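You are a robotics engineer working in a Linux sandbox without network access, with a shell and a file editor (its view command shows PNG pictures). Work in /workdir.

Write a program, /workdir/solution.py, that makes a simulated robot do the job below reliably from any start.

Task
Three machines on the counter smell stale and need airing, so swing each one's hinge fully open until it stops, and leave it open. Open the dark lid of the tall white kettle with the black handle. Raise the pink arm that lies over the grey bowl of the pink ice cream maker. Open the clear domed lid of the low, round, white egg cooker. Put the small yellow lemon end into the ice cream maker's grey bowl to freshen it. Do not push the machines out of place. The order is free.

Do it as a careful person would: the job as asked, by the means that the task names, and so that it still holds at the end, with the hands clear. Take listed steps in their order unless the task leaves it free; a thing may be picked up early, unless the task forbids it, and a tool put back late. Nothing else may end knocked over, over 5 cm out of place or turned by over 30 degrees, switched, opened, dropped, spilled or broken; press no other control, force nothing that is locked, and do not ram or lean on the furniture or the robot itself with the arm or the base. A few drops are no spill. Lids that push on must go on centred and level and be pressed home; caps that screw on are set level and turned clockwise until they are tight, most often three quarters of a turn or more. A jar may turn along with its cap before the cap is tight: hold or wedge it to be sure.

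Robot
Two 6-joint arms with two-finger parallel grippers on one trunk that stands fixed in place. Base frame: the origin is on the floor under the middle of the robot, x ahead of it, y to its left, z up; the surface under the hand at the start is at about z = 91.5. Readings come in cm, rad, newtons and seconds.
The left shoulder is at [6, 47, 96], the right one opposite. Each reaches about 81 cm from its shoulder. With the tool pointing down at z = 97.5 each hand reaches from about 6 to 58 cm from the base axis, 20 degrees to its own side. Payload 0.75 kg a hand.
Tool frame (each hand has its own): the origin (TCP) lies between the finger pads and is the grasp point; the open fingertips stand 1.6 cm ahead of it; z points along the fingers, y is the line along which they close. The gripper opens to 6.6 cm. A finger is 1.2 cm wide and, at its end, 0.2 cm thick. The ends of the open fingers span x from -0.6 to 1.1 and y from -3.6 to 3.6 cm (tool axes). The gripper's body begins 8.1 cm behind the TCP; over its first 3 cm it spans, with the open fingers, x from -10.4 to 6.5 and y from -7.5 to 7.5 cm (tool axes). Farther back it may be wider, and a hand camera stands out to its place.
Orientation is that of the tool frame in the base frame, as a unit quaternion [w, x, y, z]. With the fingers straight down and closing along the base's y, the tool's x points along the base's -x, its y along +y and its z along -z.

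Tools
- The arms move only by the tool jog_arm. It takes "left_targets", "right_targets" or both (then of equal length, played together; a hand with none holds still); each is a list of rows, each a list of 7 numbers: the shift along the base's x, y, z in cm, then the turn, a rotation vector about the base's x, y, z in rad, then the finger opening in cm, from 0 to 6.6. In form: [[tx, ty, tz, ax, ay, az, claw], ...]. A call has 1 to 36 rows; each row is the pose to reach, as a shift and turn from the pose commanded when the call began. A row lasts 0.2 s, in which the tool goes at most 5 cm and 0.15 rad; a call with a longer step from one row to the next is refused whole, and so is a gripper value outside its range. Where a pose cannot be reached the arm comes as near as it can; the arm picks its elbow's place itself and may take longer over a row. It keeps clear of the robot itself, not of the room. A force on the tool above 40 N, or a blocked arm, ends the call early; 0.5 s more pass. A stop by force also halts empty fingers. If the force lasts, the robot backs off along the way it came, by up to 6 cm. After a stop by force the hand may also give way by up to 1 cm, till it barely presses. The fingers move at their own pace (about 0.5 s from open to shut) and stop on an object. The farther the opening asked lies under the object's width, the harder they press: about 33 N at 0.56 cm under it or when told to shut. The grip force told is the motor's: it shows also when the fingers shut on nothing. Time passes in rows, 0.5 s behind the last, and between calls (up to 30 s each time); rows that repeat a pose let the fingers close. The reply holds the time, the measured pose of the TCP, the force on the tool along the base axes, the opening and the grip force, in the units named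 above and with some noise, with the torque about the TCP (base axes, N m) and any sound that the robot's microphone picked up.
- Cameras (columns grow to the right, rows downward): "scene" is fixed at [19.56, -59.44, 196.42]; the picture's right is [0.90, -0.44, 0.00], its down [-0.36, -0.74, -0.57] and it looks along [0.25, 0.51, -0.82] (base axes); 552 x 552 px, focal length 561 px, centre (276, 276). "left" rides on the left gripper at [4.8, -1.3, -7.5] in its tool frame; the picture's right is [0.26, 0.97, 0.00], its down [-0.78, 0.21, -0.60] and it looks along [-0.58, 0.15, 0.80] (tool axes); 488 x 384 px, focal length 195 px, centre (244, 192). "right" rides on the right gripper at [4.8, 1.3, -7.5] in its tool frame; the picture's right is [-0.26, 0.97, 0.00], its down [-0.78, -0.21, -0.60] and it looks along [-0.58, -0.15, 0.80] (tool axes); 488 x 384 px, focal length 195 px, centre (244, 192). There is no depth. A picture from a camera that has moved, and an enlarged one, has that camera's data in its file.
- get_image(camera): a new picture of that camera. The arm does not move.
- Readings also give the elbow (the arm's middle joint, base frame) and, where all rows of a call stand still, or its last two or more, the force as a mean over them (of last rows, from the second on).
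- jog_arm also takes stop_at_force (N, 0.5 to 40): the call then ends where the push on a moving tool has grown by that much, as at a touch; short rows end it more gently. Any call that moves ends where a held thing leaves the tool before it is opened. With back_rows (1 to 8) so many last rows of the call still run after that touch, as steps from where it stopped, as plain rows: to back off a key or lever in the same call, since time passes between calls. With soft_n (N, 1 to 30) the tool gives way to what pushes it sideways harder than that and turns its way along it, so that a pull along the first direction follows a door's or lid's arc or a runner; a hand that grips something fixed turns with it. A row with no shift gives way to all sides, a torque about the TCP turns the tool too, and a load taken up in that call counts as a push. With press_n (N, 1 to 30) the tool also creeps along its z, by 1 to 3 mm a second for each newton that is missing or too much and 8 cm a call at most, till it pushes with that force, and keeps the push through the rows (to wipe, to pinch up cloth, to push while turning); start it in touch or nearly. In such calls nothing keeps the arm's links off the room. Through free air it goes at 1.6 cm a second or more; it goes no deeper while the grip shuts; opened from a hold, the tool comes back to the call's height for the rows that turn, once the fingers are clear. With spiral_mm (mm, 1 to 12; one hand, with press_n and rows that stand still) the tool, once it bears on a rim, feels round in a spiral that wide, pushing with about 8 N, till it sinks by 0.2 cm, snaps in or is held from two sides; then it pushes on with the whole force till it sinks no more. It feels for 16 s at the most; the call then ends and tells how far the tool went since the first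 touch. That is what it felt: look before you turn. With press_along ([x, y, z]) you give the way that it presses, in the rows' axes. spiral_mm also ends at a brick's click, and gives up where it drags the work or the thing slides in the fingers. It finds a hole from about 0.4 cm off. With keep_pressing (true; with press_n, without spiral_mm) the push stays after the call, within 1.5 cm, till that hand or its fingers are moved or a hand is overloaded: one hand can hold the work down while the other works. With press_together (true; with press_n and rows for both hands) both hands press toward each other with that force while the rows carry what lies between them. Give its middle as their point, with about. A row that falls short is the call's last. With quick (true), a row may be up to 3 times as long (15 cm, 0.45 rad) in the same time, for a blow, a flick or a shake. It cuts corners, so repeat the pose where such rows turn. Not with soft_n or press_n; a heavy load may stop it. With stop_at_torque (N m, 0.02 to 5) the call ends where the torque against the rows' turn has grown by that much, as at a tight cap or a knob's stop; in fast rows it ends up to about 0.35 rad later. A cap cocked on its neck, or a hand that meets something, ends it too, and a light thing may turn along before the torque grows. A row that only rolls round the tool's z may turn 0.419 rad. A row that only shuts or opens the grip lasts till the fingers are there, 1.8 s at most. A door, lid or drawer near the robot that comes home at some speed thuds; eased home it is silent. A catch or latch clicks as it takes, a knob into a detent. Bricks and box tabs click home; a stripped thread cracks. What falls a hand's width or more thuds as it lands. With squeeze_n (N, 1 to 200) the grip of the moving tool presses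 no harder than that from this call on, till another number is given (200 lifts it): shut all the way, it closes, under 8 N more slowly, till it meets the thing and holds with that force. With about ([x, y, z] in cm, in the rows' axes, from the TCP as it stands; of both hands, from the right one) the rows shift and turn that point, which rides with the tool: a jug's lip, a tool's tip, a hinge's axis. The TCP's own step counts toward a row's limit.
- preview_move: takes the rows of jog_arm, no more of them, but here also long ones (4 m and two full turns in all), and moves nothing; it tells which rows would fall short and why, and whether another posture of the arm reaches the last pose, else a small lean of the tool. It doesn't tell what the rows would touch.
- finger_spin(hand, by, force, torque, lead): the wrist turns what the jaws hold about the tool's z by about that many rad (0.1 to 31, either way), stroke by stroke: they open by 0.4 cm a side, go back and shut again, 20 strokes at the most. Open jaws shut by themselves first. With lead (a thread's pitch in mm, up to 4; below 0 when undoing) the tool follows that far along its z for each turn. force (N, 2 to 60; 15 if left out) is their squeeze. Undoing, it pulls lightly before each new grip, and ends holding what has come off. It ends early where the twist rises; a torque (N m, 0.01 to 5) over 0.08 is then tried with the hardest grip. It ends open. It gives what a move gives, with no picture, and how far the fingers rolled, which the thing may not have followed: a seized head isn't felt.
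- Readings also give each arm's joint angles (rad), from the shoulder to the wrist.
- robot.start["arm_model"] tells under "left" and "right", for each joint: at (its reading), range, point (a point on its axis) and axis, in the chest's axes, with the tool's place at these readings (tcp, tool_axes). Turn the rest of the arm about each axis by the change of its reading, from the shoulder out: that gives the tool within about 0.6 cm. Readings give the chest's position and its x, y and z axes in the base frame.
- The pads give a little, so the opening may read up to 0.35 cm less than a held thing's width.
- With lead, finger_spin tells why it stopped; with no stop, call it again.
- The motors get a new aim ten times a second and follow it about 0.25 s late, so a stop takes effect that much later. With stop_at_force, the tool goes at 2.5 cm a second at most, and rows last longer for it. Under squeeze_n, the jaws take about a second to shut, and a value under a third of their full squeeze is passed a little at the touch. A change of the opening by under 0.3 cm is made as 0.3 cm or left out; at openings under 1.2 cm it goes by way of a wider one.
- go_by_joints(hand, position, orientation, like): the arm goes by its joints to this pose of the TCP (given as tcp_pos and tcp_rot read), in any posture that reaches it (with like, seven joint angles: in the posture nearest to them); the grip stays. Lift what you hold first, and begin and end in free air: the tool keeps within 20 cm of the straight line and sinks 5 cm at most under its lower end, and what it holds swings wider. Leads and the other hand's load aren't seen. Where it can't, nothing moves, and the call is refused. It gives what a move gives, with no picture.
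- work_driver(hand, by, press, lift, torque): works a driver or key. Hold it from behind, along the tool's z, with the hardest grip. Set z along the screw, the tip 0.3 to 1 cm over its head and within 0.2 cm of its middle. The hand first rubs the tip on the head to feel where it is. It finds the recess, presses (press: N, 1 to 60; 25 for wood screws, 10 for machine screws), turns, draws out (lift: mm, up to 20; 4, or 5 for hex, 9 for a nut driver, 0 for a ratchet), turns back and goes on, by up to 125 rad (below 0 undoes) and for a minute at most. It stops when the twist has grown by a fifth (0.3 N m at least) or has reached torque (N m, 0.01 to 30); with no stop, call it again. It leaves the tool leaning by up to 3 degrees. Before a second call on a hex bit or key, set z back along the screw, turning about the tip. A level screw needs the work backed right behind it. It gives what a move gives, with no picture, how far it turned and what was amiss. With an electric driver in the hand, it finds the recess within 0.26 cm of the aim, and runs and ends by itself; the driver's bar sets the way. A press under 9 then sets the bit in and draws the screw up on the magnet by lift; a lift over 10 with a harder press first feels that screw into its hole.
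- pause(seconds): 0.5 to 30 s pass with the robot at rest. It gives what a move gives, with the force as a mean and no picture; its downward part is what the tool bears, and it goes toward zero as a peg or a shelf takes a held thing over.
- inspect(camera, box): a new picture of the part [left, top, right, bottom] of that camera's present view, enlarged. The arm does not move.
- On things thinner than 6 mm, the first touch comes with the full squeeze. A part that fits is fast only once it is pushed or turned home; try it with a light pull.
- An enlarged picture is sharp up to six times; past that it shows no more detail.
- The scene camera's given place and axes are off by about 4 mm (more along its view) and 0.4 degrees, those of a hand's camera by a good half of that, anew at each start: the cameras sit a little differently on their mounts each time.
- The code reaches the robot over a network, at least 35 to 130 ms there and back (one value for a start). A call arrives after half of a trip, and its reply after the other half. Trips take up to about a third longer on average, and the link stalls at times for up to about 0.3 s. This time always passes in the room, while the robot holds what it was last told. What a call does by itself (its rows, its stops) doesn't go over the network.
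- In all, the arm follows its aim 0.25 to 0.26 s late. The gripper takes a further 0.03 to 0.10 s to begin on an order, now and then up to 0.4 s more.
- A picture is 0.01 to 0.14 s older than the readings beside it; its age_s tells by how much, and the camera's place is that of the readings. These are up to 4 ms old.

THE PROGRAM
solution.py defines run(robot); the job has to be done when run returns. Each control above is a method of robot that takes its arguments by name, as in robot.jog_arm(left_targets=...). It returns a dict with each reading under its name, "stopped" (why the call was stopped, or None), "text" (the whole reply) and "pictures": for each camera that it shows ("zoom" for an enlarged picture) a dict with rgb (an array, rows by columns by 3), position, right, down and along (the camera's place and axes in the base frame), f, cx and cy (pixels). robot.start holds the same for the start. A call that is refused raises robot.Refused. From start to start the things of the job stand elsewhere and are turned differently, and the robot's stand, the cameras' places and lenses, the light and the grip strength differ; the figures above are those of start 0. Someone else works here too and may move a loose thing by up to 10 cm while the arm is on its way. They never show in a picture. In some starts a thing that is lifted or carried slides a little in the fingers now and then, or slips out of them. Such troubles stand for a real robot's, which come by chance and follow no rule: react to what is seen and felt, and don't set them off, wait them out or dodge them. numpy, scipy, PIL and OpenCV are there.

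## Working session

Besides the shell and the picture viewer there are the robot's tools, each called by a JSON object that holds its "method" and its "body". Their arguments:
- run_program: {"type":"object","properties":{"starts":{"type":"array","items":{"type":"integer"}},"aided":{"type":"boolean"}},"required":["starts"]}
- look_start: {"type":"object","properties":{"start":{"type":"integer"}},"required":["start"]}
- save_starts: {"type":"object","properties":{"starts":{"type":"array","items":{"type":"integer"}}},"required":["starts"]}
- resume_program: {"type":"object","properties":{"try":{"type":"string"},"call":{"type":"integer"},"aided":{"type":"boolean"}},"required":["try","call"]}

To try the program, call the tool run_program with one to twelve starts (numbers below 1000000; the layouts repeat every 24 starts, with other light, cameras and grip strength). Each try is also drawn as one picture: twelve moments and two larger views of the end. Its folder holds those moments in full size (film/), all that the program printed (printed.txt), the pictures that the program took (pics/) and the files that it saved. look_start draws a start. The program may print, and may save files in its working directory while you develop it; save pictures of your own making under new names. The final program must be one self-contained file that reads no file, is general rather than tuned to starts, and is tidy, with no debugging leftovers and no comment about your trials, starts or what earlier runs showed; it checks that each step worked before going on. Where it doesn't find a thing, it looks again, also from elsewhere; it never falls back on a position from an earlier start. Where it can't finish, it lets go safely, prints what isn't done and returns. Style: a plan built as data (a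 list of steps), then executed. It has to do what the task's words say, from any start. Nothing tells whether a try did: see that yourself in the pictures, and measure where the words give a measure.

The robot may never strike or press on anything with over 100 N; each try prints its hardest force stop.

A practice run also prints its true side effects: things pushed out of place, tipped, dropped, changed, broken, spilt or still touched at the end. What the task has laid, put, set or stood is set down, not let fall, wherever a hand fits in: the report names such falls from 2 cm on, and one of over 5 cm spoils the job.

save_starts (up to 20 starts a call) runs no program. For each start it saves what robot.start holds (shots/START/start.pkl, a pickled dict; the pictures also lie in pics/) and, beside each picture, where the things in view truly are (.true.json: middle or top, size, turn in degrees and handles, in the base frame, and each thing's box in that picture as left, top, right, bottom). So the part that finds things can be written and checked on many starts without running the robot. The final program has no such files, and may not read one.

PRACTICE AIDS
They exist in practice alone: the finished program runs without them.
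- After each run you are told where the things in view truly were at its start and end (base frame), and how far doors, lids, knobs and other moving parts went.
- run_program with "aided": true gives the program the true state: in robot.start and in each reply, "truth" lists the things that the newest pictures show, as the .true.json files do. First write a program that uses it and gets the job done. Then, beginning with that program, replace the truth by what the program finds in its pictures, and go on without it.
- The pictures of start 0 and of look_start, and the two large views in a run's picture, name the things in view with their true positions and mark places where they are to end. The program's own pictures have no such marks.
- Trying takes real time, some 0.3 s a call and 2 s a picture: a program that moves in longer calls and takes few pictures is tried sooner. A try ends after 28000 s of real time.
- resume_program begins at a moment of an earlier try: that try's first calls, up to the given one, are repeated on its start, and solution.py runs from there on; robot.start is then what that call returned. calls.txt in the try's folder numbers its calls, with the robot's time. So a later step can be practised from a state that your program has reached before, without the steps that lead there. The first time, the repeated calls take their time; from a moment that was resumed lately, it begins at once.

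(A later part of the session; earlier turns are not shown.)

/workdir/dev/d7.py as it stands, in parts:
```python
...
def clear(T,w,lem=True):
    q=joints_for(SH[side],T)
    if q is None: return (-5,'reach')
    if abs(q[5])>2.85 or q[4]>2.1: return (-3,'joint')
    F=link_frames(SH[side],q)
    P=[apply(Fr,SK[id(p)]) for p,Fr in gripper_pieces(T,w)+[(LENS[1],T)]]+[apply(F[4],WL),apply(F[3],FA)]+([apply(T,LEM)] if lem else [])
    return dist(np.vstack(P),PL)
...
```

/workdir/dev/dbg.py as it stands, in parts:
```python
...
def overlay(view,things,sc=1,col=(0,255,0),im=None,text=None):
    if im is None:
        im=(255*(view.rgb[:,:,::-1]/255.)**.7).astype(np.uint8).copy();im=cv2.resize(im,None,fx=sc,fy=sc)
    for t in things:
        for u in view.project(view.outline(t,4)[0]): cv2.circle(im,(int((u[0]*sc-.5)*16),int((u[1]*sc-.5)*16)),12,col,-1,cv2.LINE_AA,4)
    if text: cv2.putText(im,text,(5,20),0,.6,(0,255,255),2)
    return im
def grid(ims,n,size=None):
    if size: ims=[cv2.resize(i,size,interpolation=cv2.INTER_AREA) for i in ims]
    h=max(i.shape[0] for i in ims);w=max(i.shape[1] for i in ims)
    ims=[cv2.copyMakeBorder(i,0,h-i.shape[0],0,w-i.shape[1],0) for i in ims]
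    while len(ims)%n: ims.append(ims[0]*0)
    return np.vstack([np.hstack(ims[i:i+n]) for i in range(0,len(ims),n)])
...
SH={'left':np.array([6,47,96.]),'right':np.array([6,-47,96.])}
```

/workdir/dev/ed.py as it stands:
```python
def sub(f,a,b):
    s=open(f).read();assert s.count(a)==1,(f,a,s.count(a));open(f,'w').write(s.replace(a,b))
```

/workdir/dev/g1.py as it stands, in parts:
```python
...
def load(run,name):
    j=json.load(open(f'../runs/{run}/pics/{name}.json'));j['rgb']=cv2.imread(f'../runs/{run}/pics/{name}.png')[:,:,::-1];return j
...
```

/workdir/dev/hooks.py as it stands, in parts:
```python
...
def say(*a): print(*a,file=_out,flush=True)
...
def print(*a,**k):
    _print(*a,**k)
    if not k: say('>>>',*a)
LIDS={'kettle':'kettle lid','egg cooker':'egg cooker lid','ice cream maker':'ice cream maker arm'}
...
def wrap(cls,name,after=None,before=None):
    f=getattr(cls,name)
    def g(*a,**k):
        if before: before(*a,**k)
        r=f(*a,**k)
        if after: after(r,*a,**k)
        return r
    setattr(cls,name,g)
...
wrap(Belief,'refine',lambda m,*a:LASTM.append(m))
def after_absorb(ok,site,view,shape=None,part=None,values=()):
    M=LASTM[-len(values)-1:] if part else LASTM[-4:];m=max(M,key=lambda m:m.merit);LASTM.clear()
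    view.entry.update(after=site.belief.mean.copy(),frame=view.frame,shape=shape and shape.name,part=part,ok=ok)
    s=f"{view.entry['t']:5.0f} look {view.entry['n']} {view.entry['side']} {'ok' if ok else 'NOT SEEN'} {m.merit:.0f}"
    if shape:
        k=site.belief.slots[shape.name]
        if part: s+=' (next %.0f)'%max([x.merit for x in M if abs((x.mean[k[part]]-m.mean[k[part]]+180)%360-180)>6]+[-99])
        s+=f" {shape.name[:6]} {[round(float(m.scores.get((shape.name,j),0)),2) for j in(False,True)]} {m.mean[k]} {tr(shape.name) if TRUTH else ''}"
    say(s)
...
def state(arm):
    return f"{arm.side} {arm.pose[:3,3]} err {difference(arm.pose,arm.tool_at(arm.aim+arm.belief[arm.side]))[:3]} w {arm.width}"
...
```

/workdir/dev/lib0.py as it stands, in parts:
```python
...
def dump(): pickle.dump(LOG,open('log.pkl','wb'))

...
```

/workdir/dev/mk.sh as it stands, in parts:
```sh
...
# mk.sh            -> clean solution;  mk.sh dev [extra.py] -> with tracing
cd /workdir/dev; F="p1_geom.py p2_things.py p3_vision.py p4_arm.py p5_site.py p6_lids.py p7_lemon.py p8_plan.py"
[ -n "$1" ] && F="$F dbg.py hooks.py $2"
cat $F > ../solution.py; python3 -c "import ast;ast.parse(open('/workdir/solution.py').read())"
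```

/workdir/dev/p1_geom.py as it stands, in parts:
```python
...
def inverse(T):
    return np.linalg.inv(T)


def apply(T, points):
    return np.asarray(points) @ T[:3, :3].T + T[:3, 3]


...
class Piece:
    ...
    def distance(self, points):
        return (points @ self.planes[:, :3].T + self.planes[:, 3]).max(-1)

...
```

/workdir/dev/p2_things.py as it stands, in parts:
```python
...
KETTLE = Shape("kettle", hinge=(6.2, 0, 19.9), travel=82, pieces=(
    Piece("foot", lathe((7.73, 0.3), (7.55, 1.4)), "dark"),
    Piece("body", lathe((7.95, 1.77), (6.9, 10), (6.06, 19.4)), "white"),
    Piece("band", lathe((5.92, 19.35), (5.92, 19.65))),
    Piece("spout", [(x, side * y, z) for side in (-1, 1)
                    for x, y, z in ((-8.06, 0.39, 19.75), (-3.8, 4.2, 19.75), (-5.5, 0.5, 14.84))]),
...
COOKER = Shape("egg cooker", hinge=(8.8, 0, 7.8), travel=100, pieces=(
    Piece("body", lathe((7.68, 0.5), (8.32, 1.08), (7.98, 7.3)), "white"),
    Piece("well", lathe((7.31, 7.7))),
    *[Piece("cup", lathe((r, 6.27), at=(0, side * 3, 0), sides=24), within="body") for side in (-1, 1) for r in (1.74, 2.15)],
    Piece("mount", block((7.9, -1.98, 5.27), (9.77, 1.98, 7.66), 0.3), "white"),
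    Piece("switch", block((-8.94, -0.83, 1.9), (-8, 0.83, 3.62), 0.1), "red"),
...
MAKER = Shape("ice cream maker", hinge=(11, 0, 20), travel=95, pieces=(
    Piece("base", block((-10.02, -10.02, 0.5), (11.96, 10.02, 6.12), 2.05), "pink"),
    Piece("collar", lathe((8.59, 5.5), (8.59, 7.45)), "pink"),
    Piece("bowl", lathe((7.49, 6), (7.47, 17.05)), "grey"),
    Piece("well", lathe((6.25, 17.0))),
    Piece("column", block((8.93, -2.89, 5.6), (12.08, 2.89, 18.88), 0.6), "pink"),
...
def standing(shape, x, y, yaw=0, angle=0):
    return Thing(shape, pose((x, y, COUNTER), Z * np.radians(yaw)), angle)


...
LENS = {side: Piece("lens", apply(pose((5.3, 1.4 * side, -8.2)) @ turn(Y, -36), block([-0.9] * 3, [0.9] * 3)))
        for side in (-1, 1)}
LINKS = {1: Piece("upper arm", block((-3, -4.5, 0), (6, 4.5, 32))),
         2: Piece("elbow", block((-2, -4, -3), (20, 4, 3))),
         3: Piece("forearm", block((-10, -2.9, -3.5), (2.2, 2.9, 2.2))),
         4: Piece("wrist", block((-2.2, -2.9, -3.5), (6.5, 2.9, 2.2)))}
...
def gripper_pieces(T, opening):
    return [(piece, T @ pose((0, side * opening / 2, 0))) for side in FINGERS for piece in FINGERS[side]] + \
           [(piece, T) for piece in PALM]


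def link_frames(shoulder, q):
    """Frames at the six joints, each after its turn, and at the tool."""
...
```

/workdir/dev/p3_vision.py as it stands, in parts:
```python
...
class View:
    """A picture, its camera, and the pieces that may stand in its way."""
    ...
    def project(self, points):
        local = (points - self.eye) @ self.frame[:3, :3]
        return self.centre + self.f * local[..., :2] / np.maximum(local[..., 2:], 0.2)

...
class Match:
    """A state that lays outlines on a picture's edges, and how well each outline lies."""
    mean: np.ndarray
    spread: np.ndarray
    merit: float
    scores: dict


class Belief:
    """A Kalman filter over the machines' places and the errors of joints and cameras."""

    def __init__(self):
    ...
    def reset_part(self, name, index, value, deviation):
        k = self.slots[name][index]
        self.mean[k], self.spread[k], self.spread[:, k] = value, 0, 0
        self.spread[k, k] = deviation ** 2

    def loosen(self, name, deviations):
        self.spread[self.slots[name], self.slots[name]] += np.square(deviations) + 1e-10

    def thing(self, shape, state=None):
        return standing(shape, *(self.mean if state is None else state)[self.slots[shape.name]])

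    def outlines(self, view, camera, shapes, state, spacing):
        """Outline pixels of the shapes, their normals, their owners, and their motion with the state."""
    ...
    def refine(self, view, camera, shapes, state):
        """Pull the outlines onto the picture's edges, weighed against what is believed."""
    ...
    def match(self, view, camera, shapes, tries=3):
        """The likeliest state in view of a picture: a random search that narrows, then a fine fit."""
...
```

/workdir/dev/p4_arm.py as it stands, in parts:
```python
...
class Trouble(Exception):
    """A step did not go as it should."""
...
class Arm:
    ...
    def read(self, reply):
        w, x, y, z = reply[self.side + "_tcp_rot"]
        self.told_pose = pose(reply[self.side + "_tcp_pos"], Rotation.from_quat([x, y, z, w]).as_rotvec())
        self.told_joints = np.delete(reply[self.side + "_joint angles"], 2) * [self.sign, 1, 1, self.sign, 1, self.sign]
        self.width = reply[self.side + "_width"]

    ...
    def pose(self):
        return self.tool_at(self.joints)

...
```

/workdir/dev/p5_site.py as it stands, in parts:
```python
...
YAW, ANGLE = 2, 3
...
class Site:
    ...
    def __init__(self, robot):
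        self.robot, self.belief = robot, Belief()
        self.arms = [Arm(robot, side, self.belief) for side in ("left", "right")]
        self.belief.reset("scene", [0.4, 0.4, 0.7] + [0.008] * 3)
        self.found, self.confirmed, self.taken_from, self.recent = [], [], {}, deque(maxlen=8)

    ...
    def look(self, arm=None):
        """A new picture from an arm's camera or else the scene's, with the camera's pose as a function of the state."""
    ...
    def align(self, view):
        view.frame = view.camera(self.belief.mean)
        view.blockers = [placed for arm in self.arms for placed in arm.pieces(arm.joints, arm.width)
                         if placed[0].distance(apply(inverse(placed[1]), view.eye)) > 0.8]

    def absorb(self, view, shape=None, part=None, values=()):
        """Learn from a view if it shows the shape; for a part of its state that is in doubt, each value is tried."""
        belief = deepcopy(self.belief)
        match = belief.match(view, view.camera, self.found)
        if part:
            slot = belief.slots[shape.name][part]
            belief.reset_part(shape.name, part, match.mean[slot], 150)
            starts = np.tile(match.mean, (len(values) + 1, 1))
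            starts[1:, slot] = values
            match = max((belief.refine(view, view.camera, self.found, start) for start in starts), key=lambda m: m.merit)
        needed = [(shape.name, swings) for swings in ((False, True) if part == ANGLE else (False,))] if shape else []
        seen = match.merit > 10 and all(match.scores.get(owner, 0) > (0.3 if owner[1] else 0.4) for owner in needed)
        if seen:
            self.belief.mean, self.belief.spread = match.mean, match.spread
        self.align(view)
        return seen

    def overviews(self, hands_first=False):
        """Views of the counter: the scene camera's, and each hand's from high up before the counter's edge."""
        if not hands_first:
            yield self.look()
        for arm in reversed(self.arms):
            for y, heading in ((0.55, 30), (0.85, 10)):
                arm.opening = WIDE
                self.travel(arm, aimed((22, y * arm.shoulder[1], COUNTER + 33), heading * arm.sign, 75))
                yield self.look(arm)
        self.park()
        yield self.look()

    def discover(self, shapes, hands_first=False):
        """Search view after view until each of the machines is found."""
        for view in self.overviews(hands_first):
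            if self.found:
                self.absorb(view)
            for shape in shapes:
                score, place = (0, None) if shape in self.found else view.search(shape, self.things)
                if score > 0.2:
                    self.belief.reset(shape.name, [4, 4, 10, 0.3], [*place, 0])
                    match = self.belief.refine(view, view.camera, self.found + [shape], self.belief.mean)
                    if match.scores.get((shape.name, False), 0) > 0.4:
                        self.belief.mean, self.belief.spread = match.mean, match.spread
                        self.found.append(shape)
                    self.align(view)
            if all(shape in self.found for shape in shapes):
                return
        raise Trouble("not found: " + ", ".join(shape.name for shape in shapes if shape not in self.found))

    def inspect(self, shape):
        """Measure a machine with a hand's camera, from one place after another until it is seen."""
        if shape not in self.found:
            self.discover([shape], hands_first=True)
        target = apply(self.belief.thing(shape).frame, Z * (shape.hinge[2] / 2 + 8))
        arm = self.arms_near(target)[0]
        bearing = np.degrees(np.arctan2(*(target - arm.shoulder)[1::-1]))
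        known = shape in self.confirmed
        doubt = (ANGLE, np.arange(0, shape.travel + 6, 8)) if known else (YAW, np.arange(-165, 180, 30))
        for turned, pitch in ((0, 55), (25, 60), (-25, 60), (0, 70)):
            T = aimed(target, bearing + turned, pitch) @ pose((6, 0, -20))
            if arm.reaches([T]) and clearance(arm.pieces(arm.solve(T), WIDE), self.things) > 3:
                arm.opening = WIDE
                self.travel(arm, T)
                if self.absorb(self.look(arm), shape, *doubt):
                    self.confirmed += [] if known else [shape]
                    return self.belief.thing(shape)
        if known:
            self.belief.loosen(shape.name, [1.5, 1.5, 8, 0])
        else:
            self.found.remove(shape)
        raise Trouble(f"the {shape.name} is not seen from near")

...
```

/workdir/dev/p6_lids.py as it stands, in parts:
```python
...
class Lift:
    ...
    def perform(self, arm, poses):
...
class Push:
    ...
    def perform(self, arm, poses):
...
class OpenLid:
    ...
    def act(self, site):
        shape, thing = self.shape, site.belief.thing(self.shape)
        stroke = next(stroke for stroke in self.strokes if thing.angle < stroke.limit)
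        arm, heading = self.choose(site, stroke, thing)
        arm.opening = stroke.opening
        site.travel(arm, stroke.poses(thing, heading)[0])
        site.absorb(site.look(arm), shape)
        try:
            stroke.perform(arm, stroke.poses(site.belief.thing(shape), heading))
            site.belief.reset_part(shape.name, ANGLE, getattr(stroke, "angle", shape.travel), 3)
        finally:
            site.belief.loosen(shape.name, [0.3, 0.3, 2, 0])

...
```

```bash
cd /workdir/dev; cat p1_geom.py p2_things.py; cat g4.py mkres.py
```

```text
from collections import deque
from contextlib import suppress
from copy import deepcopy
from dataclasses import dataclass, replace
from functools import cached_property
from itertools import chain, product

import cv2
import numpy as np
from scipy.ndimage import map_coordinates
from scipy.spatial import ConvexHull
from scipy.spatial.transform import Rotation

# ---------------------------------------------------------------- geometry
# Lengths are in cm. A pose is a 4 x 4 matrix. Angles are in degrees, except
# for joint angles and rotation vectors.

X, Y, Z = np.eye(3)


def unit(v):
    return v / np.linalg.norm(v, axis=-1, keepdims=True)


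def pose(position=(0, 0, 0), rotvec=(0, 0, 0)):
    T = np.eye(4)
    T[:3, :3] = cv2.Rodrigues(np.array(rotvec, float))[0]
    T[:3, 3] = position
    return T


def turn(axis, degrees, about=(0, 0, 0)):
    T = pose(rotvec=axis * np.radians(degrees))
    T[:3, 3] = about - T[:3, :3] @ about
    return T


def inverse(T):
    return np.linalg.inv(T)


def apply(T, points):
    return np.asarray(points) @ T[:3, :3].T + T[:3, 3]


def rotvec_of(T):
    return Rotation.from_matrix(T[:3, :3]).as_rotvec()


def difference(A, B):
    """Shift and rotation vector that take pose B to pose A."""
    return np.r_[A[:3, 3] - B[:3, 3], rotvec_of(A[:3, :3] @ B[:3, :3].T)]


def nudged(T, step):
    """Pose T after a shift and a turn about its own origin."""
    out = pose(rotvec=step[3:]) @ T
    out[:3, 3] = T[:3, 3] + step[:3]
    return out


def spaced(A, B, pace):
    """Poses on the straight way from A to B, at most pace cm apart; A is left out."""
    step = difference(B, A)
    count = int(max(np.linalg.norm(step[:3]) / pace, np.linalg.norm(step[3:]) / min(0.08 * pace, 0.11))) + 1
    return [nudged(A, step * k / count) for k in range(1, count + 1)]


def aimed(position, heading, pitch, roll=0):
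    """Tool pose whose fingers point along heading, pitch below the level."""
    return pose(position) @ turn(Z, heading) @ turn(Y, 90 + pitch) @ turn(Z, roll)


def lathe(*profile, at=(0, 0, 0), sides=40):
    """Corners of an upright turned shape with the given (radius, height) profile."""
    around = np.arange(sides) * 2 * np.pi / sides
    return np.array([(r * np.cos(a), r * np.sin(a), z) for r, z in profile for a in around]) + at


def block(low, high, rounding=0.0):
    """Corners of a box with rounded edges."""
    low, high = np.array(low, float), np.array(high, float)
    steps = np.linspace(0, np.pi / 2, 4 if rounding else 1)
    octant = np.array([(np.cos(e) * np.cos(a), np.cos(e) * np.sin(a), np.sin(e)) for e in steps for a in steps])
    corner = (high - low) / 2 - rounding + rounding * octant
    return np.vstack([(low + high) / 2 + corner * (i, j, k) for i in (-1, 1) for j in (-1, 1) for k in (-1, 1)])


def rod(a, b, radius):
    ball = lathe(*[(radius * np.cos(e), radius * np.sin(e)) for e in np.linspace(-1.4, 1.4, 7)], sides=12)
    return np.vstack([ball + a, ball + b])


class Piece:
    """A convex part of a thing. Flat pieces are mere marks: they hide nothing."""

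    def __init__(self, name, corners, tone=None, swings=False, clear=False, drawn=True, within=None):
        self.name, self.tone, self.swings, self.clear, self.drawn = name, tone, swings, clear, drawn
        self.corners, self.within = np.array(corners, float), within
        self.centre = self.corners.mean(0)
        self.radius = np.linalg.norm(self.corners - self.centre, axis=1).max()
        self.flat = np.linalg.matrix_rank(self.corners - self.centre, 1e-3) < 3
        if not self.flat:
            self.planes = np.unique(ConvexHull(self.corners).equations.round(4), axis=0)

    @cached_property
    def skin(self):
        """Points along the edges and across the faces, about a centimetre apart."""
        faces = self.corners[ConvexHull(self.corners).simplices]
        points = np.vstack([np.linspace(a, b, int(np.linalg.norm(a - b)) + 2)
                            for face in faces for a, b in zip(face, np.roll(face, 1, 0))])
        return points[np.unique((1.2 * points).round(), axis=0, return_index=True)[1]]

    def distance(self, points):
        return (points @ self.planes[:, :3].T + self.planes[:, 3]).max(-1)

    def hides(self, points, eye):
        height = points @ self.planes[:, :3].T + self.planes[:, 3] + 0.06
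        slope = (eye - points) @ self.planes[:, :3].T
        crossing = -height / np.where(slope == 0, 1e-9, slope)
        enters = np.where(slope < 0, crossing, 0).max(1, initial=0)
        return enters < np.where(slope >= 0, crossing, 1).min(1, initial=1)


# ------------------------------------------------------------------ things
# A machine's own frame stands on the counter under its round middle, with x
# toward the hinge and y along it, so that a lid opens by turning about +y.

COUNTER = 91.5


@dataclass(frozen=True, eq=False)
class Shape:
    name: str
    pieces: tuple
    hinge: tuple
    travel: float


def knob(x, radius, bottom, top):
    return lathe((radius - 0.3, bottom), (radius, bottom + 0.25), (radius, top - 0.4),
                 (radius - 0.15, top - 0.15), (radius - 0.5, top), at=(x, 0, 0), sides=24)


def bent_rod(name, tone, radius, *path):
    return [Piece(name, rod((a[0], 0, a[1]), (b[0], 0, b[1]), radius), tone) for a, b in zip(path, path[1:])]


KETTLE = Shape("kettle", hinge=(6.2, 0, 19.9), travel=82, pieces=(
    Piece("foot", lathe((7.73, 0.3), (7.55, 1.4)), "dark"),
    Piece("body", lathe((7.95, 1.77), (6.9, 10), (6.06, 19.4)), "white"),
    Piece("band", lathe((5.92, 19.35), (5.92, 19.65))),
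    Piece("spout", [(x, side * y, z) for side in (-1, 1)
                    for x, y, z in ((-8.06, 0.39, 19.75), (-3.8, 4.2, 19.75), (-5.5, 0.5, 14.84))]),
    Piece("gauge", [(x, y, z) for x in (-1.45, 1.47) for y, z in ((-7.7, 3.35), (-6.7, 13.09))]),
    Piece("switch", block((-1, -1, 1.7), (1, 1, 2.7)) + (5.6, -9.9, 0), drawn=False),
    *bent_rod("handle", "dark", 1.1, (6, 17.9), (10.71, 17.85), (12.22, 16.08), (12.67, 5.92), (7, 3.19)),
    Piece("lid", lathe((5.98, 19.72), (5.98, 19.88), (5.25, 20.42), (2.5, 21.05)).clip((-4.25, -9, 0)), "dark", True),
    Piece("stem", lathe((0.54, 20.8), (0.54, 21.9), at=(-1.3, 0, 0), sides=16), "dark", True),
    Piece("knob", knob(-1.3, 1.17, 21.7, 22.76), "dark", True)))

COOKER = Shape("egg cooker", hinge=(8.8, 0, 7.8), travel=100, pieces=(
    Piece("body", lathe((7.68, 0.5), (8.32, 1.08), (7.98, 7.3)), "white"),
    Piece("well", lathe((7.31, 7.7))),
    *[Piece("cup", lathe((r, 6.27), at=(0, side * 3, 0), sides=24), within="body") for side in (-1, 1) for r in (1.74, 2.15)],
    Piece("mount", block((7.9, -1.98, 5.27), (9.77, 1.98, 7.66), 0.3), "white"),
    Piece("switch", block((-8.94, -0.83, 1.9), (-8, 0.83, 3.62), 0.1), "red"),
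    Piece("lid", lathe((7.99, 7.7), (7.77, 10), (7.11, 12.6), (5.62, 14.8), (3, 15.84), (1, 16.17)), None, True, True),
    Piece("stem", lathe((0.64, 15.9), (0.64, 17.3), at=(-2, 0, 0), sides=16), "white", True),
    Piece("knob", knob(-2, 1.42, 17.22, 18.38), "white", True)))

MAKER = Shape("ice cream maker", hinge=(11, 0, 20), travel=95, pieces=(
    Piece("base", block((-10.02, -10.02, 0.5), (11.96, 10.02, 6.12), 2.05), "pink"),
    Piece("collar", lathe((8.59, 5.5), (8.59, 7.45)), "pink"),
    Piece("bowl", lathe((7.49, 6), (7.47, 17.05)), "grey"),
    Piece("well", lathe((6.25, 17.0))),
    Piece("column", block((8.93, -2.89, 5.6), (12.08, 2.89, 18.88), 0.6), "pink"),
    Piece("switch", block((-10.58, -5.96, 2.18), (-9.8, -4.45, 4.51), 0.1), "red"),
    *bent_rod("handle", "white", 0.62, (-7.5, 15.66), (-10, 15.36), (-10.52, 14.2), (-10.33, 11.6), (-10, 11.06), (-7.5, 10.01)),
    Piece("lid", block((-5.02, -2.65, 19.19), (11.9, 2.65, 22.05), 1.05), "pink", True),
    Piece("shaft", block((-0.4, -0.4, 11.5), (0.4, 0.4, 19.2)), "white", True),
    Piece("blade", [(x, side * y, z) for x in (-0.15, 0.15) for side in (-1, 1)
                    for y, z in ((3.56, 12.5), (3.56, 10.2), (1.75, 7.75))], None, True, drawn=False)))


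@dataclass(frozen=True)
class Thing:
    """A shape at a place, with its hinge at an angle."""
    shape: Shape
    frame: np.ndarray
    angle: float = 0

    @property
    def lid_frame(self):
        return self.frame @ turn(Y, self.angle, self.shape.hinge)

    def placed(self):
        """Each piece with the pose of its frame."""
        lid = self.lid_frame
        return [(piece, lid if piece.swings else self.frame) for piece in self.shape.pieces]


def standing(shape, x, y, yaw=0, angle=0):
    return Thing(shape, pose((x, y, COUNTER), Z * np.radians(yaw)), angle)


# --------------------------------------------------------------- the robot

def finger_pieces(side):
    blade = [(-0.5, 0, 1.6), (0.7, 0, 1.6), (-0.5, 0.2, 1.6), (0.7, 0.2, 1.6), (3.0, 0, -5.1), (3.0, 2.2, -5.1),
             (2.5, 0, -6.1), (2.5, 2.3, -6.1), (-3.4, 0, -5.8), (-3.4, 2.1, -5.8)]
    return [Piece("finger", np.multiply(blade, (1, side, 1))),
            Piece("slide", block((-2.6, -0.3, -8.2), (2.3, 2.2, -6.1)) * (1, side, 1))]


FINGERS = {side: finger_pieces(side) for side in (-1, 1)}
PALM = (Piece("rail", block((-2.2, -7.5, -10.6), (1.9, 7.5, -8.1))),
        Piece("motor", block((-3.5, -2.3, -15), (2.2, 2.3, -10.4))),
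        Piece("block", apply(pose((-8.5, 0, -11.8)) @ turn(Y, 25), block((-2.2, -2.2, -1.3), (2.2, 2.2, 1.3)))),
        Piece("bracket", block((-7, -1, -13.5), (-3, 1, -11))))
LENS = {side: Piece("lens", apply(pose((5.3, 1.4 * side, -8.2)) @ turn(Y, -36), block([-0.9] * 3, [0.9] * 3)))
        for side in (-1, 1)}

LINKS = {1: Piece("upper arm", block((-3, -4.5, 0), (6, 4.5, 32))),
         2: Piece("elbow", block((-2, -4, -3), (20, 4, 3))),
         3: Piece("forearm", block((-10, -2.9, -3.5), (2.2, 2.9, 2.2))),
         4: Piece("wrist", block((-2.2, -2.9, -3.5), (6.5, 2.9, 2.2)))}

UPPER_ARM, FOREARM, HAND = np.array([6.0, 0, 30]), 30.0, 20.0
JOINT_RANGE = np.array([(-3.05, 3.05), (-1.81, 1.22), (0.2, 3.1), (-3.05, 3.05), (-1.83, 2.19), (-3.05, 3.05)])


def gripper_pieces(T, opening):
    return [(piece, T @ pose((0, side * opening / 2, 0))) for side in FINGERS for piece in FINGERS[side]] + \
           [(piece, T) for piece in PALM]


def link_frames(shoulder, q):
    """Frames at the six joints, each after its turn, and at the tool."""
    waist = pose(shoulder, Z * q[0])
    upper = waist @ pose(rotvec=Y * q[1])
    fore = upper @ pose(UPPER_ARM, Y * (q[2] - np.pi / 2))
    rolled = fore @ pose(X * FOREARM, X * q[3])
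    bent = rolled @ pose(rotvec=Y * q[4])
    hand = bent @ pose(rotvec=X * q[5])
    return waist, upper, fore, rolled, bent, hand, hand @ pose(X * HAND, Y * np.pi / 2)


def joints_for(shoulder, T):
    """Joint angles for a tool pose, elbow up and wrist bent forward; None if out of reach."""
    wrist = T[:3, 3] - HAND * T[:3, 2] - shoulder
    span, upper = np.linalg.norm(wrist), np.linalg.norm(UPPER_ARM)
    if not 10 < span < upper + FOREARM:
        return None
    rise = np.arcsin(wrist[2] / span)
    lift = rise + np.arccos((upper ** 2 + span ** 2 - FOREARM ** 2) / (2 * upper * span))
    dip = np.arccos((FOREARM ** 2 + span ** 2 - upper ** 2) / (2 * FOREARM * span)) - rise
    waist, lean = np.arctan2(wrist[1], wrist[0]), np.arctan2(UPPER_ARM[2], UPPER_ARM[0]) - lift
    M = (pose(rotvec=-Y * dip) @ pose(rotvec=-Z * waist) @ T @ turn(Y, -90))[:3, :3]
    return np.array([waist, lean, dip - lean + np.pi / 2, np.arctan2(M[1, 0], -M[2, 0]),
                     np.arccos(np.clip(M[0, 0], -1, 1)), np.arctan2(M[0, 1], M[0, 2])])

exec(open('base.py').read())
L=pickle.load(open(f'../runs/{sys.argv[1]}/log.pkl','rb'));ims=[];ms=[]
for n in map(int,sys.argv[2:]):
    v=View(L[n]['p']);im=(255*(v.rgb[:,:,::-1]/255.)**.55).astype(np.uint8);m=im.copy();m[v.tones['yellow']]=(0,0,255);ims.append(im);ms.append(m)
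    y=v.tones['yellow'];print(n,y.sum(),np.median(v.rgb[y],axis=0) if y.any() else 0)
cv2.imwrite('/tmp/a.png',grid(ims+ms,len(ims)))
# mkres.py RUN N  -> res.py : restores the site of a run at its look N
import pickle,sys,numpy as np
L=pickle.load(open(f'/workdir/runs/{sys.argv[1]}/log.pkl','rb'));e=L[int(sys.argv[2])]
st=pickle.load(open('/workdir/shots/0/start.pkl','rb'))
x=e.get('after',e['mean']);sc=L[0]['p']
open('res.py','w').write(f'''
def restored(robot):
    robot.start.setdefault("arm_model",{ {s:{'point':np.array(st['arm_model'][s]['point']).tolist()} for s in('left','right')} })
    robot.start.setdefault("chest position",[0,0,96])
    robot.start.setdefault("pictures",{{}})["scene"]=dict(rgb=np.zeros((552,552,3)),**{ {k:np.array(v).tolist() for k,v in sc.items() if k in('position','right','down','along','f','cx','cy')} })
    site=Site(robot);b=site.belief
    b.mean=np.array({x.tolist()});b.spread=np.array({e['spread'].tolist()});b.slots={{k:np.array(v) for k,v in { {k:v.tolist() for k,v in e['slots'].items()} }.items()}}
    site.found=[KETTLE,COOKER,MAKER];site.confirmed=list(site.found)
    return site
''')
```

```bash
cd /workdir/dev; grep -l "NOT SEEN -21" ../runs/*/trace.txt; grep -B4 -A6 "NOT SEEN -21" ../runs/01[68]*/trace.txt | cut -c1-180; cat base.py; cat > k1.py <<'E'
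exec(open('base.py').read())
L=pickle.load(open('../runs/018_start12/log.pkl','rb'));ims=[]
for n in (3,5,24,26):
    e=L[n];v=View(e['p']);v.frame=e['frame'];x=e['after'][e['slots']['kettle']]
    t=standing(KETTLE,*x);u=v.project(apply(t.frame,(3,0,24)))
    for show in ([],[t]):
        im=overlay(v,show,4);a,b=(u*4).astype(int);ims.append(cv2.copyMakeBorder(im,300,300,300,300,0)[b+100:b+500,a+100:a+500])
cv2.imwrite('/tmp/a.png',grid(ims,4))
E
OMP_NUM_THREADS=1 python3 k1.py
```

```text
../runs/018_start9/trace.txt
../runs/018_start9/trace.txt-   22 look 2 left ok 136 kettle [0.62, 0.74] [ 41.95  12.55 270.4   -0.02] (-0.0, [42.2, 6.3, 111.4])
../runs/018_start9/trace.txt-        settled left [ 43.06  16.33 115.39] err [ 0.08  0.11 -0.07] w 6.6
../runs/018_start9/trace.txt-        settled left [ 42.82   9.09 123.04] err [ 0.09  0.02 -0.36] w 6.6
../runs/018_start9/trace.txt-   48 look 3 left ok 94 (next 92) kettle [0.64, 0.51] [ 41.99  12.53 270.94   1.14] (82.0, [42.2, 6.3, 111.4])
../runs/018_start9/trace.txt:   54 look 4 left NOT SEEN -21 kettle [0.52, 0.48] [ 41.83  12.61 271.04   1.08] (82.0, [42.2, 6.3, 111.4])
../runs/018_start9/trace.txt-        settled left [ 43.1   16.28 115.46] err [0.12 0.07 0.  ] w 6.6
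../runs/018_start9/trace.txt-        settled left [ 42.78   8.93 123.47] err [-0.01 -0.13  0.08] w 6.6
../runs/018_start9/trace.txt-   78 look 5 left ok 99 (next 92) kettle [0.61, 0.75] [ 41.89  12.5  270.85  82.92] (81.9, [42.2, 6.3, 111.4])
../runs/018_start9/trace.txt-   87 look 6 right ok 233 (next 201) egg co [0.77, 0.56] [ 41.78 -10.97   0.18   0.16] (-0.0, [50.8, -11.0, 99.3])
../runs/018_start9/trace.txt-   93 look 7 right ok 261 egg co [0.83, 0.67] [ 41.58 -10.99   0.16   0.03] (-0.0, [50.8, -11.0, 99.3])
../runs/018_start9/trace.txt-        settled right [ 39.18 -10.94 109.77] err [-0.08  0.06  0.08] w 5.2
exec(''.join(open('/workdir/dev/'+f).read() for f in('p1_geom.py','p2_things.py','p3_vision.py','dbg.py')))
MACHINES=(KETTLE,COOKER,MAKER)
def new_belief(s,dev=(.02,.02,.2,.01)):
    b=Belief()
    for side in('left','right'):
        b.reset(side,np.radians([2,1.5,1.5,4,3,4]));b.reset(side+' camera',[.2]*3+[.005]*3)
    b.reset('jitter',[.08]*3+[.004]*3)
    for t,yaw in zip(true_things(s),(-90,0,0)): b.reset(t.shape.name,dev,[*t.frame[:2,3],yaw,0])
    return b
def hand_camera(b,view,side,q):
    S=SH[side];T=link_frames(S,q)[-1];mount=inverse(T)@view.told_frame
    def cam(x):
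        e=x[b.slots[side+' camera']]+x[b.slots['jitter']]
        return link_frames(S,q+x[b.slots[side]])[-1]@mount@pose(e[:3],e[3:])
    return cam
```

View /tmp/a.png

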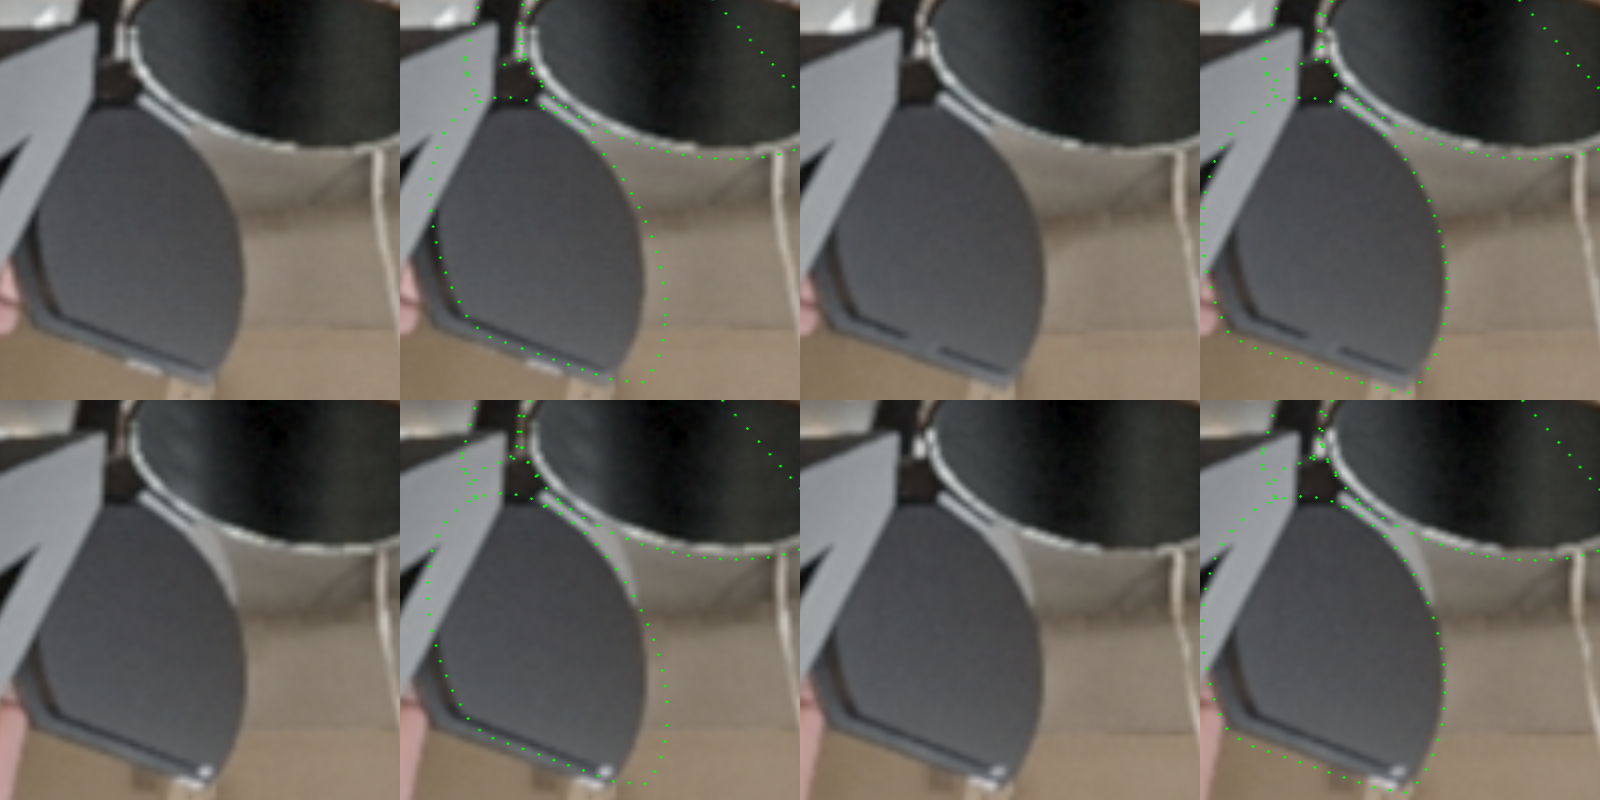

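```bash
cd /workdir/dev; cat > k2.py <<'E'
exec(''.join(open('/workdir/dev/'+f).read() for f in('p1_geom.py','p2_things.py','p3_vision.py','p4_arm.py','p5_site.py','dbg.py')))
SHAPES={s.name:s for s in(KETTLE,COOKER,MAKER)}
def rebuild(e):
    b=Belief();b.mean,b.spread,b.slots=e['mean'].copy(),e['spread'].copy(),e['slots']
    v=View(e['p']);name=e['side'];told=e['arms'][name][0];S=SH[name]
    mount=inverse(link_frames(S,told)[-1])@v.told_frame
    def camera(x):
        er=x[b.slots[name+' camera']]+x[b.slots['jitter']]
        return link_frames(S,told+x[b.slots[name]])[-1]@mount@pose(er[:3],er[3:])
    v.camera=camera;v.frame=camera(b.mean);bl=[]
    for side,(q,w) in e['arms'].items():
        fr=link_frames(SH[side],q+b[side]);bl+=gripper_pieces(fr[-1],w)+[(LENS[1 if side=='right' else -1],fr[-1])]+[(p,fr[k]) for k,p in LINKS.items()]
    v.blockers=[p for p in bl if p[0].distance(apply(inverse(p[1]),v.eye))>.8]
    return b,v,[SHAPES[n] for n in e['found']]
def cases(pat='01[2-8]*'):
    for f in sorted(glob.glob(f'../runs/{pat}/log.pkl')):
        for e in pickle.load(open(f,'rb')):
            if e.get('part')==ANGLE and e['side'] and 'spread' in e and e['truth']:
                yield f.split('/')[2],e,e['truth'][LIDS[e['shape']]].get('now')
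if __name__=='__main__':
  out=[]
  for r,e,true in cases():
    b,v,found=rebuild(e);shape=SHAPES[e['shape']]
    m=b.match(v,v.camera,found);slot=b.slots[shape.name][3];b.reset_part(shape.name,3,m.mean[slot],150)
    vals=np.arange(0,shape.travel+6,8);starts=np.tile(m.mean,(len(vals)+1,1));starts[1:,slot]=vals
    rows=[]
    for s in starts:
        mm=b.refine(v,v.camera,found,s)
        if not mm.scores: continue
        n=sum(o==(shape.name,True) for o in b.outlines(v,v.camera,found,mm.mean,4)[2])
        rows.append((mm.mean[slot],mm.merit,mm.scores.get((shape.name,True),0),n,mm.scores.get((shape.name,False),0)))
    out.append((r,e['n'],shape.name,true,np.array(rows)))
  pickle.dump(out,open('k2.pkl','wb'));print(len(out))
E
time OMP_NUM_THREADS=1 python3 k2.py; cat > k3.py <<'E'
import pickle,numpy as np
out=pickle.load(open('k2.pkl','rb'))
crit={'merit':lambda R:R[:,1],'mean':lambda R:100*R[:,2],'sum':lambda R:(R[:,2]-.4)*R[:,3],'sum.3':lambda R:(R[:,2]-.3)*R[:,3],'m+2sum':lambda R:R[:,1]+2*(R[:,2]-.4)*R[:,3],'m+100mean':lambda R:R[:,1]+100*R[:,2],'m+200mean':lambda R:R[:,1]+200*R[:,2]}
for name in('kettle','egg cooker','ice cream maker'):
  for k,c in crit.items():
    ms=[];es=[]
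    for r,n,s,true,R in out:
        if s!=name: continue
        v=c(R);good=abs(R[:,0]-true)<4
        ms.append((v[good].max() if good.any() else -99)-v[~good].max());es.append(R[v.argmax(),0]-true)
    print(name,k,len(ms),np.sort(ms)[:8].round(),'med',np.median(ms).round(),'err',np.min(es).round(1),np.max(es).round(1))
E
python3 k3.py
```

```text
Traceback (most recent call last):
  File "/workdir/dev/k2.py", line 22, in <module>
    for r,e,true in cases():
                    ~~~~~^^
  File "/workdir/dev/k2.py", line 19, in cases
    yield f.split('/')[2],e,e['truth'][LIDS[e['shape']]].get('now')
                                       ^^^^
NameError: name 'LIDS' is not defined. Did you mean: 'LINKS'?

real	0m0.405s
user	0m0.342s
sys	0m0.044s
Traceback (most recent call last):
  File "/workdir/dev/k3.py", line 2, in <module>
    out=pickle.load(open('k2.pkl','rb'))
                    ~~~~^^^^^^^^^^^^^^^
FileNotFoundError: [Errno 2] No such file or directory: 'k2.pkl'
```

```bash
cd /workdir/dev; sed -i "2i LIDS={'kettle':'kettle lid','egg cooker':'egg cooker lid','ice cream maker':'ice cream maker arm'}" k2.py; time OMP_NUM_THREADS=1 python3 k2.py; python3 k3.py
```

```text
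107
kettle merit 29 [-3. -2.  1.  1.  1.  4.  4.  5.] med 8.0 err -9.3 1.0
kettle mean 29 [10. 14. 16. 18. 20. 22. 23. 24.] med 27.0 err -0.9 1.2
kettle sum 29 [3. 5. 5. 5. 6. 6. 8. 8.] med 9.0 err -0.9 1.2
kettle sum.3 29 [2. 3. 3. 3. 4. 5. 6. 6.] med 8.0 err -0.9 1.2
kettle m+2sum 29 [ 8. 11. 13. 13. 16. 16. 22. 25.] med 29.0 err -0.9 1.2
kettle m+100mean 29 [11. 15. 17. 20. 23. 28. 28. 31.] med 36.0 err -0.9 1.2
kettle m+200mean 29 [21. 29. 33. 40. 48. 49. 53. 53.] med 64.0 err -0.9 1.2
egg cooker merit 39 [2. 2. 4. 5. 5. 5. 6. 6.] med 9.0 err -2.1 0.2
egg cooker mean 39 [ 5.  9.  9. 10. 10. 11. 11. 11.] med 16.0 err -2.3 0.1
egg cooker sum 39 [3. 4. 5. 5. 6. 6. 6. 7.] med 11.0 err -2.3 0.1
egg cooker sum.3 39 [1. 2. 2. 4. 5. 5. 5. 6.] med 9.0 err -2.3 0.1
egg cooker m+2sum 39 [ 8. 11. 14. 15. 17. 17. 19. 20.] med 31.0 err -2.3 0.2
egg cooker m+100mean 39 [ 7. 13. 14. 14. 15. 16. 17. 17.] med 26.0 err -2.3 0.2
egg cooker m+200mean 39 [12. 21. 23. 24. 25. 27. 27. 28.] med 42.0 err -2.3 0.2
ice cream maker merit 39 [10. 14. 16. 17. 17. 17. 17. 18.] med 23.0 err -0.9 1.1
ice cream maker mean 39 [ 8. 17. 22. 23. 23. 25. 26. 27.] med 32.0 err -1.5 1.0
ice cream maker sum 39 [ 6. 11. 14. 14. 15. 16. 17. 17.] med 21.0 err -1.5 1.0
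ice cream maker sum.3 39 [ 6. 12. 14. 14. 15. 16. 17. 17.] med 20.0 err -1.5 1.0
ice cream maker m+2sum 39 [29. 33. 42. 44. 47. 48. 51. 52.] med 66.0 err -1.1 1.1
ice cream maker m+100mean 39 [25. 27. 37. 39. 40. 42. 45. 45.] med 56.0 err -1.3 1.1
ice cream maker m+200mean 39 [34. 44. 60. 62. 62. 69. 71. 71.] med 89.0 err -1.3 1.1
real	3m59.565s
user	3m58.000s
sys	0m1.476s
```

```bash
cd /workdir/dev; cat > k4.py <<'E'
__name__='x';exec(open('k2.py').read())
out=[]
for f in sorted(glob.glob('../runs/01[2-8]*/log.pkl')):
  for e in pickle.load(open(f,'rb')):
    if e.get('part')==YAW and e['side'] and 'spread' in e:
        b,v,found=rebuild(e);shape=SHAPES[e['shape']]
        m=b.match(v,v.camera,found);slot=b.slots[shape.name][2];b.reset_part(shape.name,2,m.mean[slot],150)
        vals=np.arange(-165,180,30);starts=np.tile(m.mean,(len(vals)+1,1));starts[1:,slot]=vals
        rows=[]
        for s in starts:
            mm=b.refine(v,v.camera,found,s)
            if mm.scores: rows.append(((mm.mean[slot]-(-90 if shape is KETTLE else 0)+180)%360-180,mm.merit,mm.scores.get((shape.name,True),0),mm.scores.get((shape.name,False),0)))
        out.append((f,shape.name,np.array(rows)))
crit={'merit':lambda R:R[:,1],'lid':lambda R:R[:,1]+200*R[:,2],'both':lambda R:R[:,1]+200*(R[:,2]+R[:,3]),'body':lambda R:R[:,1]+200*R[:,3]}
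for name in SHAPES:
  for k,c in crit.items():
    ms=[];es=[]
    for r,s,R in out:
        if s!=name: continue
        v=c(R);good=abs(R[:,0])<6
        ms.append((v[good].max() if good.any() else -99)-v[~good].max());es.append(R[v.argmax(),0])
    print(name,k,len(ms),np.sort(ms)[:8].round(),'med',np.median(ms).round(),'err',np.min(es).round(1),np.max(es).round(1))
E
time OMP_NUM_THREADS=1 python3 k4.py
```

```text
kettle merit 13 [11. 12. 13. 14. 18. 18. 18. 19.] med 18.0 err -0.5 1.0
kettle lid 13 [ 2. 18. 18. 21. 24. 25. 32. 36.] med 32.0 err -0.5 1.0
kettle both 13 [10. 25. 27. 28. 29. 30. 32. 43.] med 32.0 err -0.5 1.0
kettle body 13 [-16.   0.   5.   5.   6.  11.  11.  12.] med 11.0 err -0.5 38.2
egg cooker merit 13 [ 2. 20. 20. 24. 26. 28. 31. 32.] med 31.0 err -0.2 3.8
egg cooker lid 13 [-8. 18. 22. 26. 33. 39. 42. 43.] med 42.0 err -176.2 1.0
egg cooker both 13 [-2. 36. 40. 49. 50. 59. 64. 64.] med 64.0 err -176.2 1.0
egg cooker body 13 [ 8. 33. 38. 40. 43. 44. 50. 51.] med 50.0 err -0.2 3.8
ice cream maker merit 13 [74. 74. 80. 81. 87. 88. 88. 89.] med 88.0 err -1.0 0.6
ice cream maker lid 13 [178. 183. 185. 188. 193. 202. 203. 205.] med 203.0 err -1.0 0.6
ice cream maker both 13 [224. 227. 236. 241. 246. 260. 262. 264.] med 262.0 err -1.0 0.6
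ice cream maker body 13 [117. 121. 128. 131. 137. 142. 143. 145.] med 143.0 err -1.0 0.6
real	1m28.863s
user	1m28.214s
sys	0m0.612s
```

```bash
cd /workdir/runs; grep -H "next" 01[2-8]*/trace.txt | grep "egg co" | awk -F: '!s[$1]++' | cut -c1-190
```

```text
012_start4/trace.txt:   56 look 4 right ok 180 (next 160) egg co [0.77, 0.53] [ 41.61 -10.66   0.47  -0.04] (-0.0, [50.8, -11.0, 99.3])
016_start1/trace.txt:   58 look 4 right ok 199 (next 189) egg co [0.68, 0.55] [ 41.73 -11.25   3.52   0.14] (-0.0, [50.8, -11.0, 99.3])
016_start5/trace.txt:   66 look 5 right ok 235 (next 200) egg co [0.77, 0.61] [41.85 -6.2   0.05  0.16] (-0.0, [50.8, -6.0, 99.3])
016_start6/trace.txt:   60 look 4 right ok 180 (next 164) egg co [0.71, 0.52] [ 41.23 -10.99   0.98   0.04] (-0.0, [50.8, -11.0, 99.3])
016_start8/trace.txt:   61 look 4 right ok 208 (next 185) egg co [0.76, 0.6] [ 42.32 -11.06  -0.2    0.13] (-0.0, [50.8, -11.0, 99.3])
018_start10/trace.txt:   54 look 4 right ok 235 (next 195) egg co [0.78, 0.6] [ 41.93 -11.6    0.43   0.08] (-0.0, [50.8, -11.0, 99.3])
018_start11/trace.txt:   55 look 4 right ok 208 (next 184) egg co [0.73, 0.52] [ 41.98 -11.32   0.08   0.08] (-0.0, [50.8, -11.0, 99.3])
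018_start12/trace.txt:   82 look 6 right ok 182 (next 163) egg co [0.74, 0.53] [ 41.57 -11.42   1.13   0.16] (-0.0, [50.8, -11.0, 99.3])
018_start13/trace.txt:   54 look 4 right ok 209 (next 177) egg co [0.74, 0.53] [ 42.44 -11.42  -0.14   0.13] (-0.0, [50.8, -11.0, 99.3])
018_start14/trace.txt:   59 look 4 right ok 238 (next 207) egg co [0.76, 0.56] [ 41.82 -11.08   0.26   0.08] (-0.0, [50.8, -11.0, 99.3])
018_start15/trace.txt:   56 look 4 right ok 205 (next 172) egg co [0.79, 0.52] [ 41.93 -11.09   0.48   0.07] (-0.0, [50.8, -11.0, 99.3])
018_start16/trace.txt:   55 look 4 right ok 230 (next 198) egg co [0.76, 0.57] [ 41.95 -11.09   0.07   0.07] (-0.0, [50.8, -11.0, 99.3])
018_start9/trace.txt:   87 look 6 right ok 233 (next 201) egg co [0.77, 0.56] [ 41.78 -10.97   0.18   0.16] (-0.0, [50.8, -11.0, 99.3])
```

```bash
cd /workdir/dev; python3 - <<'E'
from ed import sub
s=open('p5_site.py').read()
a=s.index('    def absorb(');b=s.index('    def overviews(')
s=s[:a]+'''    def absorb(self, view, shape=None, doubt=None):
        """Learn from a view if it shows the shape. A yaw or an angle that is in doubt is tried at all its values."""
        belief = deepcopy(self.belief)
        match = belief.match(view, view.camera, self.found)
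        if doubt:
            slot = belief.slots[shape.name][doubt]
            if doubt == YAW:
                values, deviation, lid_weight = match.mean[slot] + np.arange(-180, 180, 20), 35, 0
            else:
                values, deviation, lid_weight = np.arange(0, shape.travel + 6, 8), 150, 200
            belief.reset_part(shape.name, doubt, match.mean[slot], deviation)
            starts = np.tile(match.mean, (len(values) + 1, 1))
            starts[1:, slot] = values
            match = max((belief.refine(view, view.camera, self.found, start) for start in starts),
                        key=lambda m: m.merit + lid_weight * m.body_and_lid(shape)[1])
        seen = match.merit > 10
        if shape:
            body, lid = match.body_and_lid(shape)
            seen = seen and (body > 0.4 and lid > 0.3 if doubt else max(body, lid) > 0.4)
        if seen:
            self.belief.mean, self.belief.spread = match.mean, match.spread
        self.align(view)
        return seen

'''+s[b:]
open('p5_site.py','w').write(s)
sub('p5_site.py','self.taken_from, self.recent = [], [], {}','self.taken_from, self.recent = [], set(), {}')
sub('p5_site.py','if match.scores.get((shape.name, False), 0) > 0.4:','if match.body_and_lid(shape)[0] > 0.4:')
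sub('p5_site.py','''        known = shape in self.confirmed
        doubt = (ANGLE, np.arange(0, shape.travel + 6, 8)) if known else (YAW, np.arange(-165, 180, 30))
''','')
sub('p5_site.py','''                if self.absorb(self.look(arm), shape, *doubt):
                    self.confirmed += [] if known else [shape]
                    return self.belief.thing(shape)
        if known:
            self.belief.loosen(shape.name, [1.5, 1.5, 8, 0])
        else:
            self.found.remove(shape)
''','''                if self.absorb(self.look(arm), shape, ANGLE if shape in self.confirmed else YAW):
                    self.confirmed.add(shape)
                    return self.belief.thing(shape)
        if self.belief.thing(shape).angle > 5:
            self.belief.loosen(shape.name, [1.5, 1.5, 8, 0])
        else:
            self.found.remove(shape)
            self.confirmed.discard(shape)
''')
sub('p3_vision.py','''    scores: dict

''','''    scores: dict

    def body_and_lid(self, shape):
        return [self.scores.get((shape.name, swings), 0) for swings in (False, True)]

''')
sub('p6_lids.py','''        site.absorb(site.look(arm), shape)
        try:
            stroke.perform(''','''        try:
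            if not site.absorb(site.look(arm), shape):
                raise Trouble(f"the {shape.name} is not as it was last seen")
            stroke.perform(''')
sub('hooks.py','''def after_absorb(ok,site,view,shape=None,part=None,values=()):
    M=LASTM[-len(values)-1:] if part else LASTM[-4:];m=max(M,key=lambda m:m.merit);LASTM.clear()''','''def after_absorb(ok,site,view,shape=None,part=None):
    M=LASTM[-12:] if part==ANGLE else LASTM[-19:] if part else LASTM[-4:]
    if part==ANGLE:
        M=LASTM[-len(np.arange(0,shape.travel+6,8))-1:]
        for m in M: m.merit+=200*m.body_and_lid(shape)[1]
    m=max(M,key=lambda m:m.merit);LASTM.clear()''')
sub('mkres.py','site.confirmed=list(','site.confirmed=set(')
E
sed -i 's/site.confirmed=list(/site.confirmed=set(/' res.py
cat > e10.py <<'E'
wrap(PutLemon,'check_hold',None,lambda s,arm:say('        hold',state(arm)))
E
./mk.sh dev e10.py
```

```text
(no output)
```

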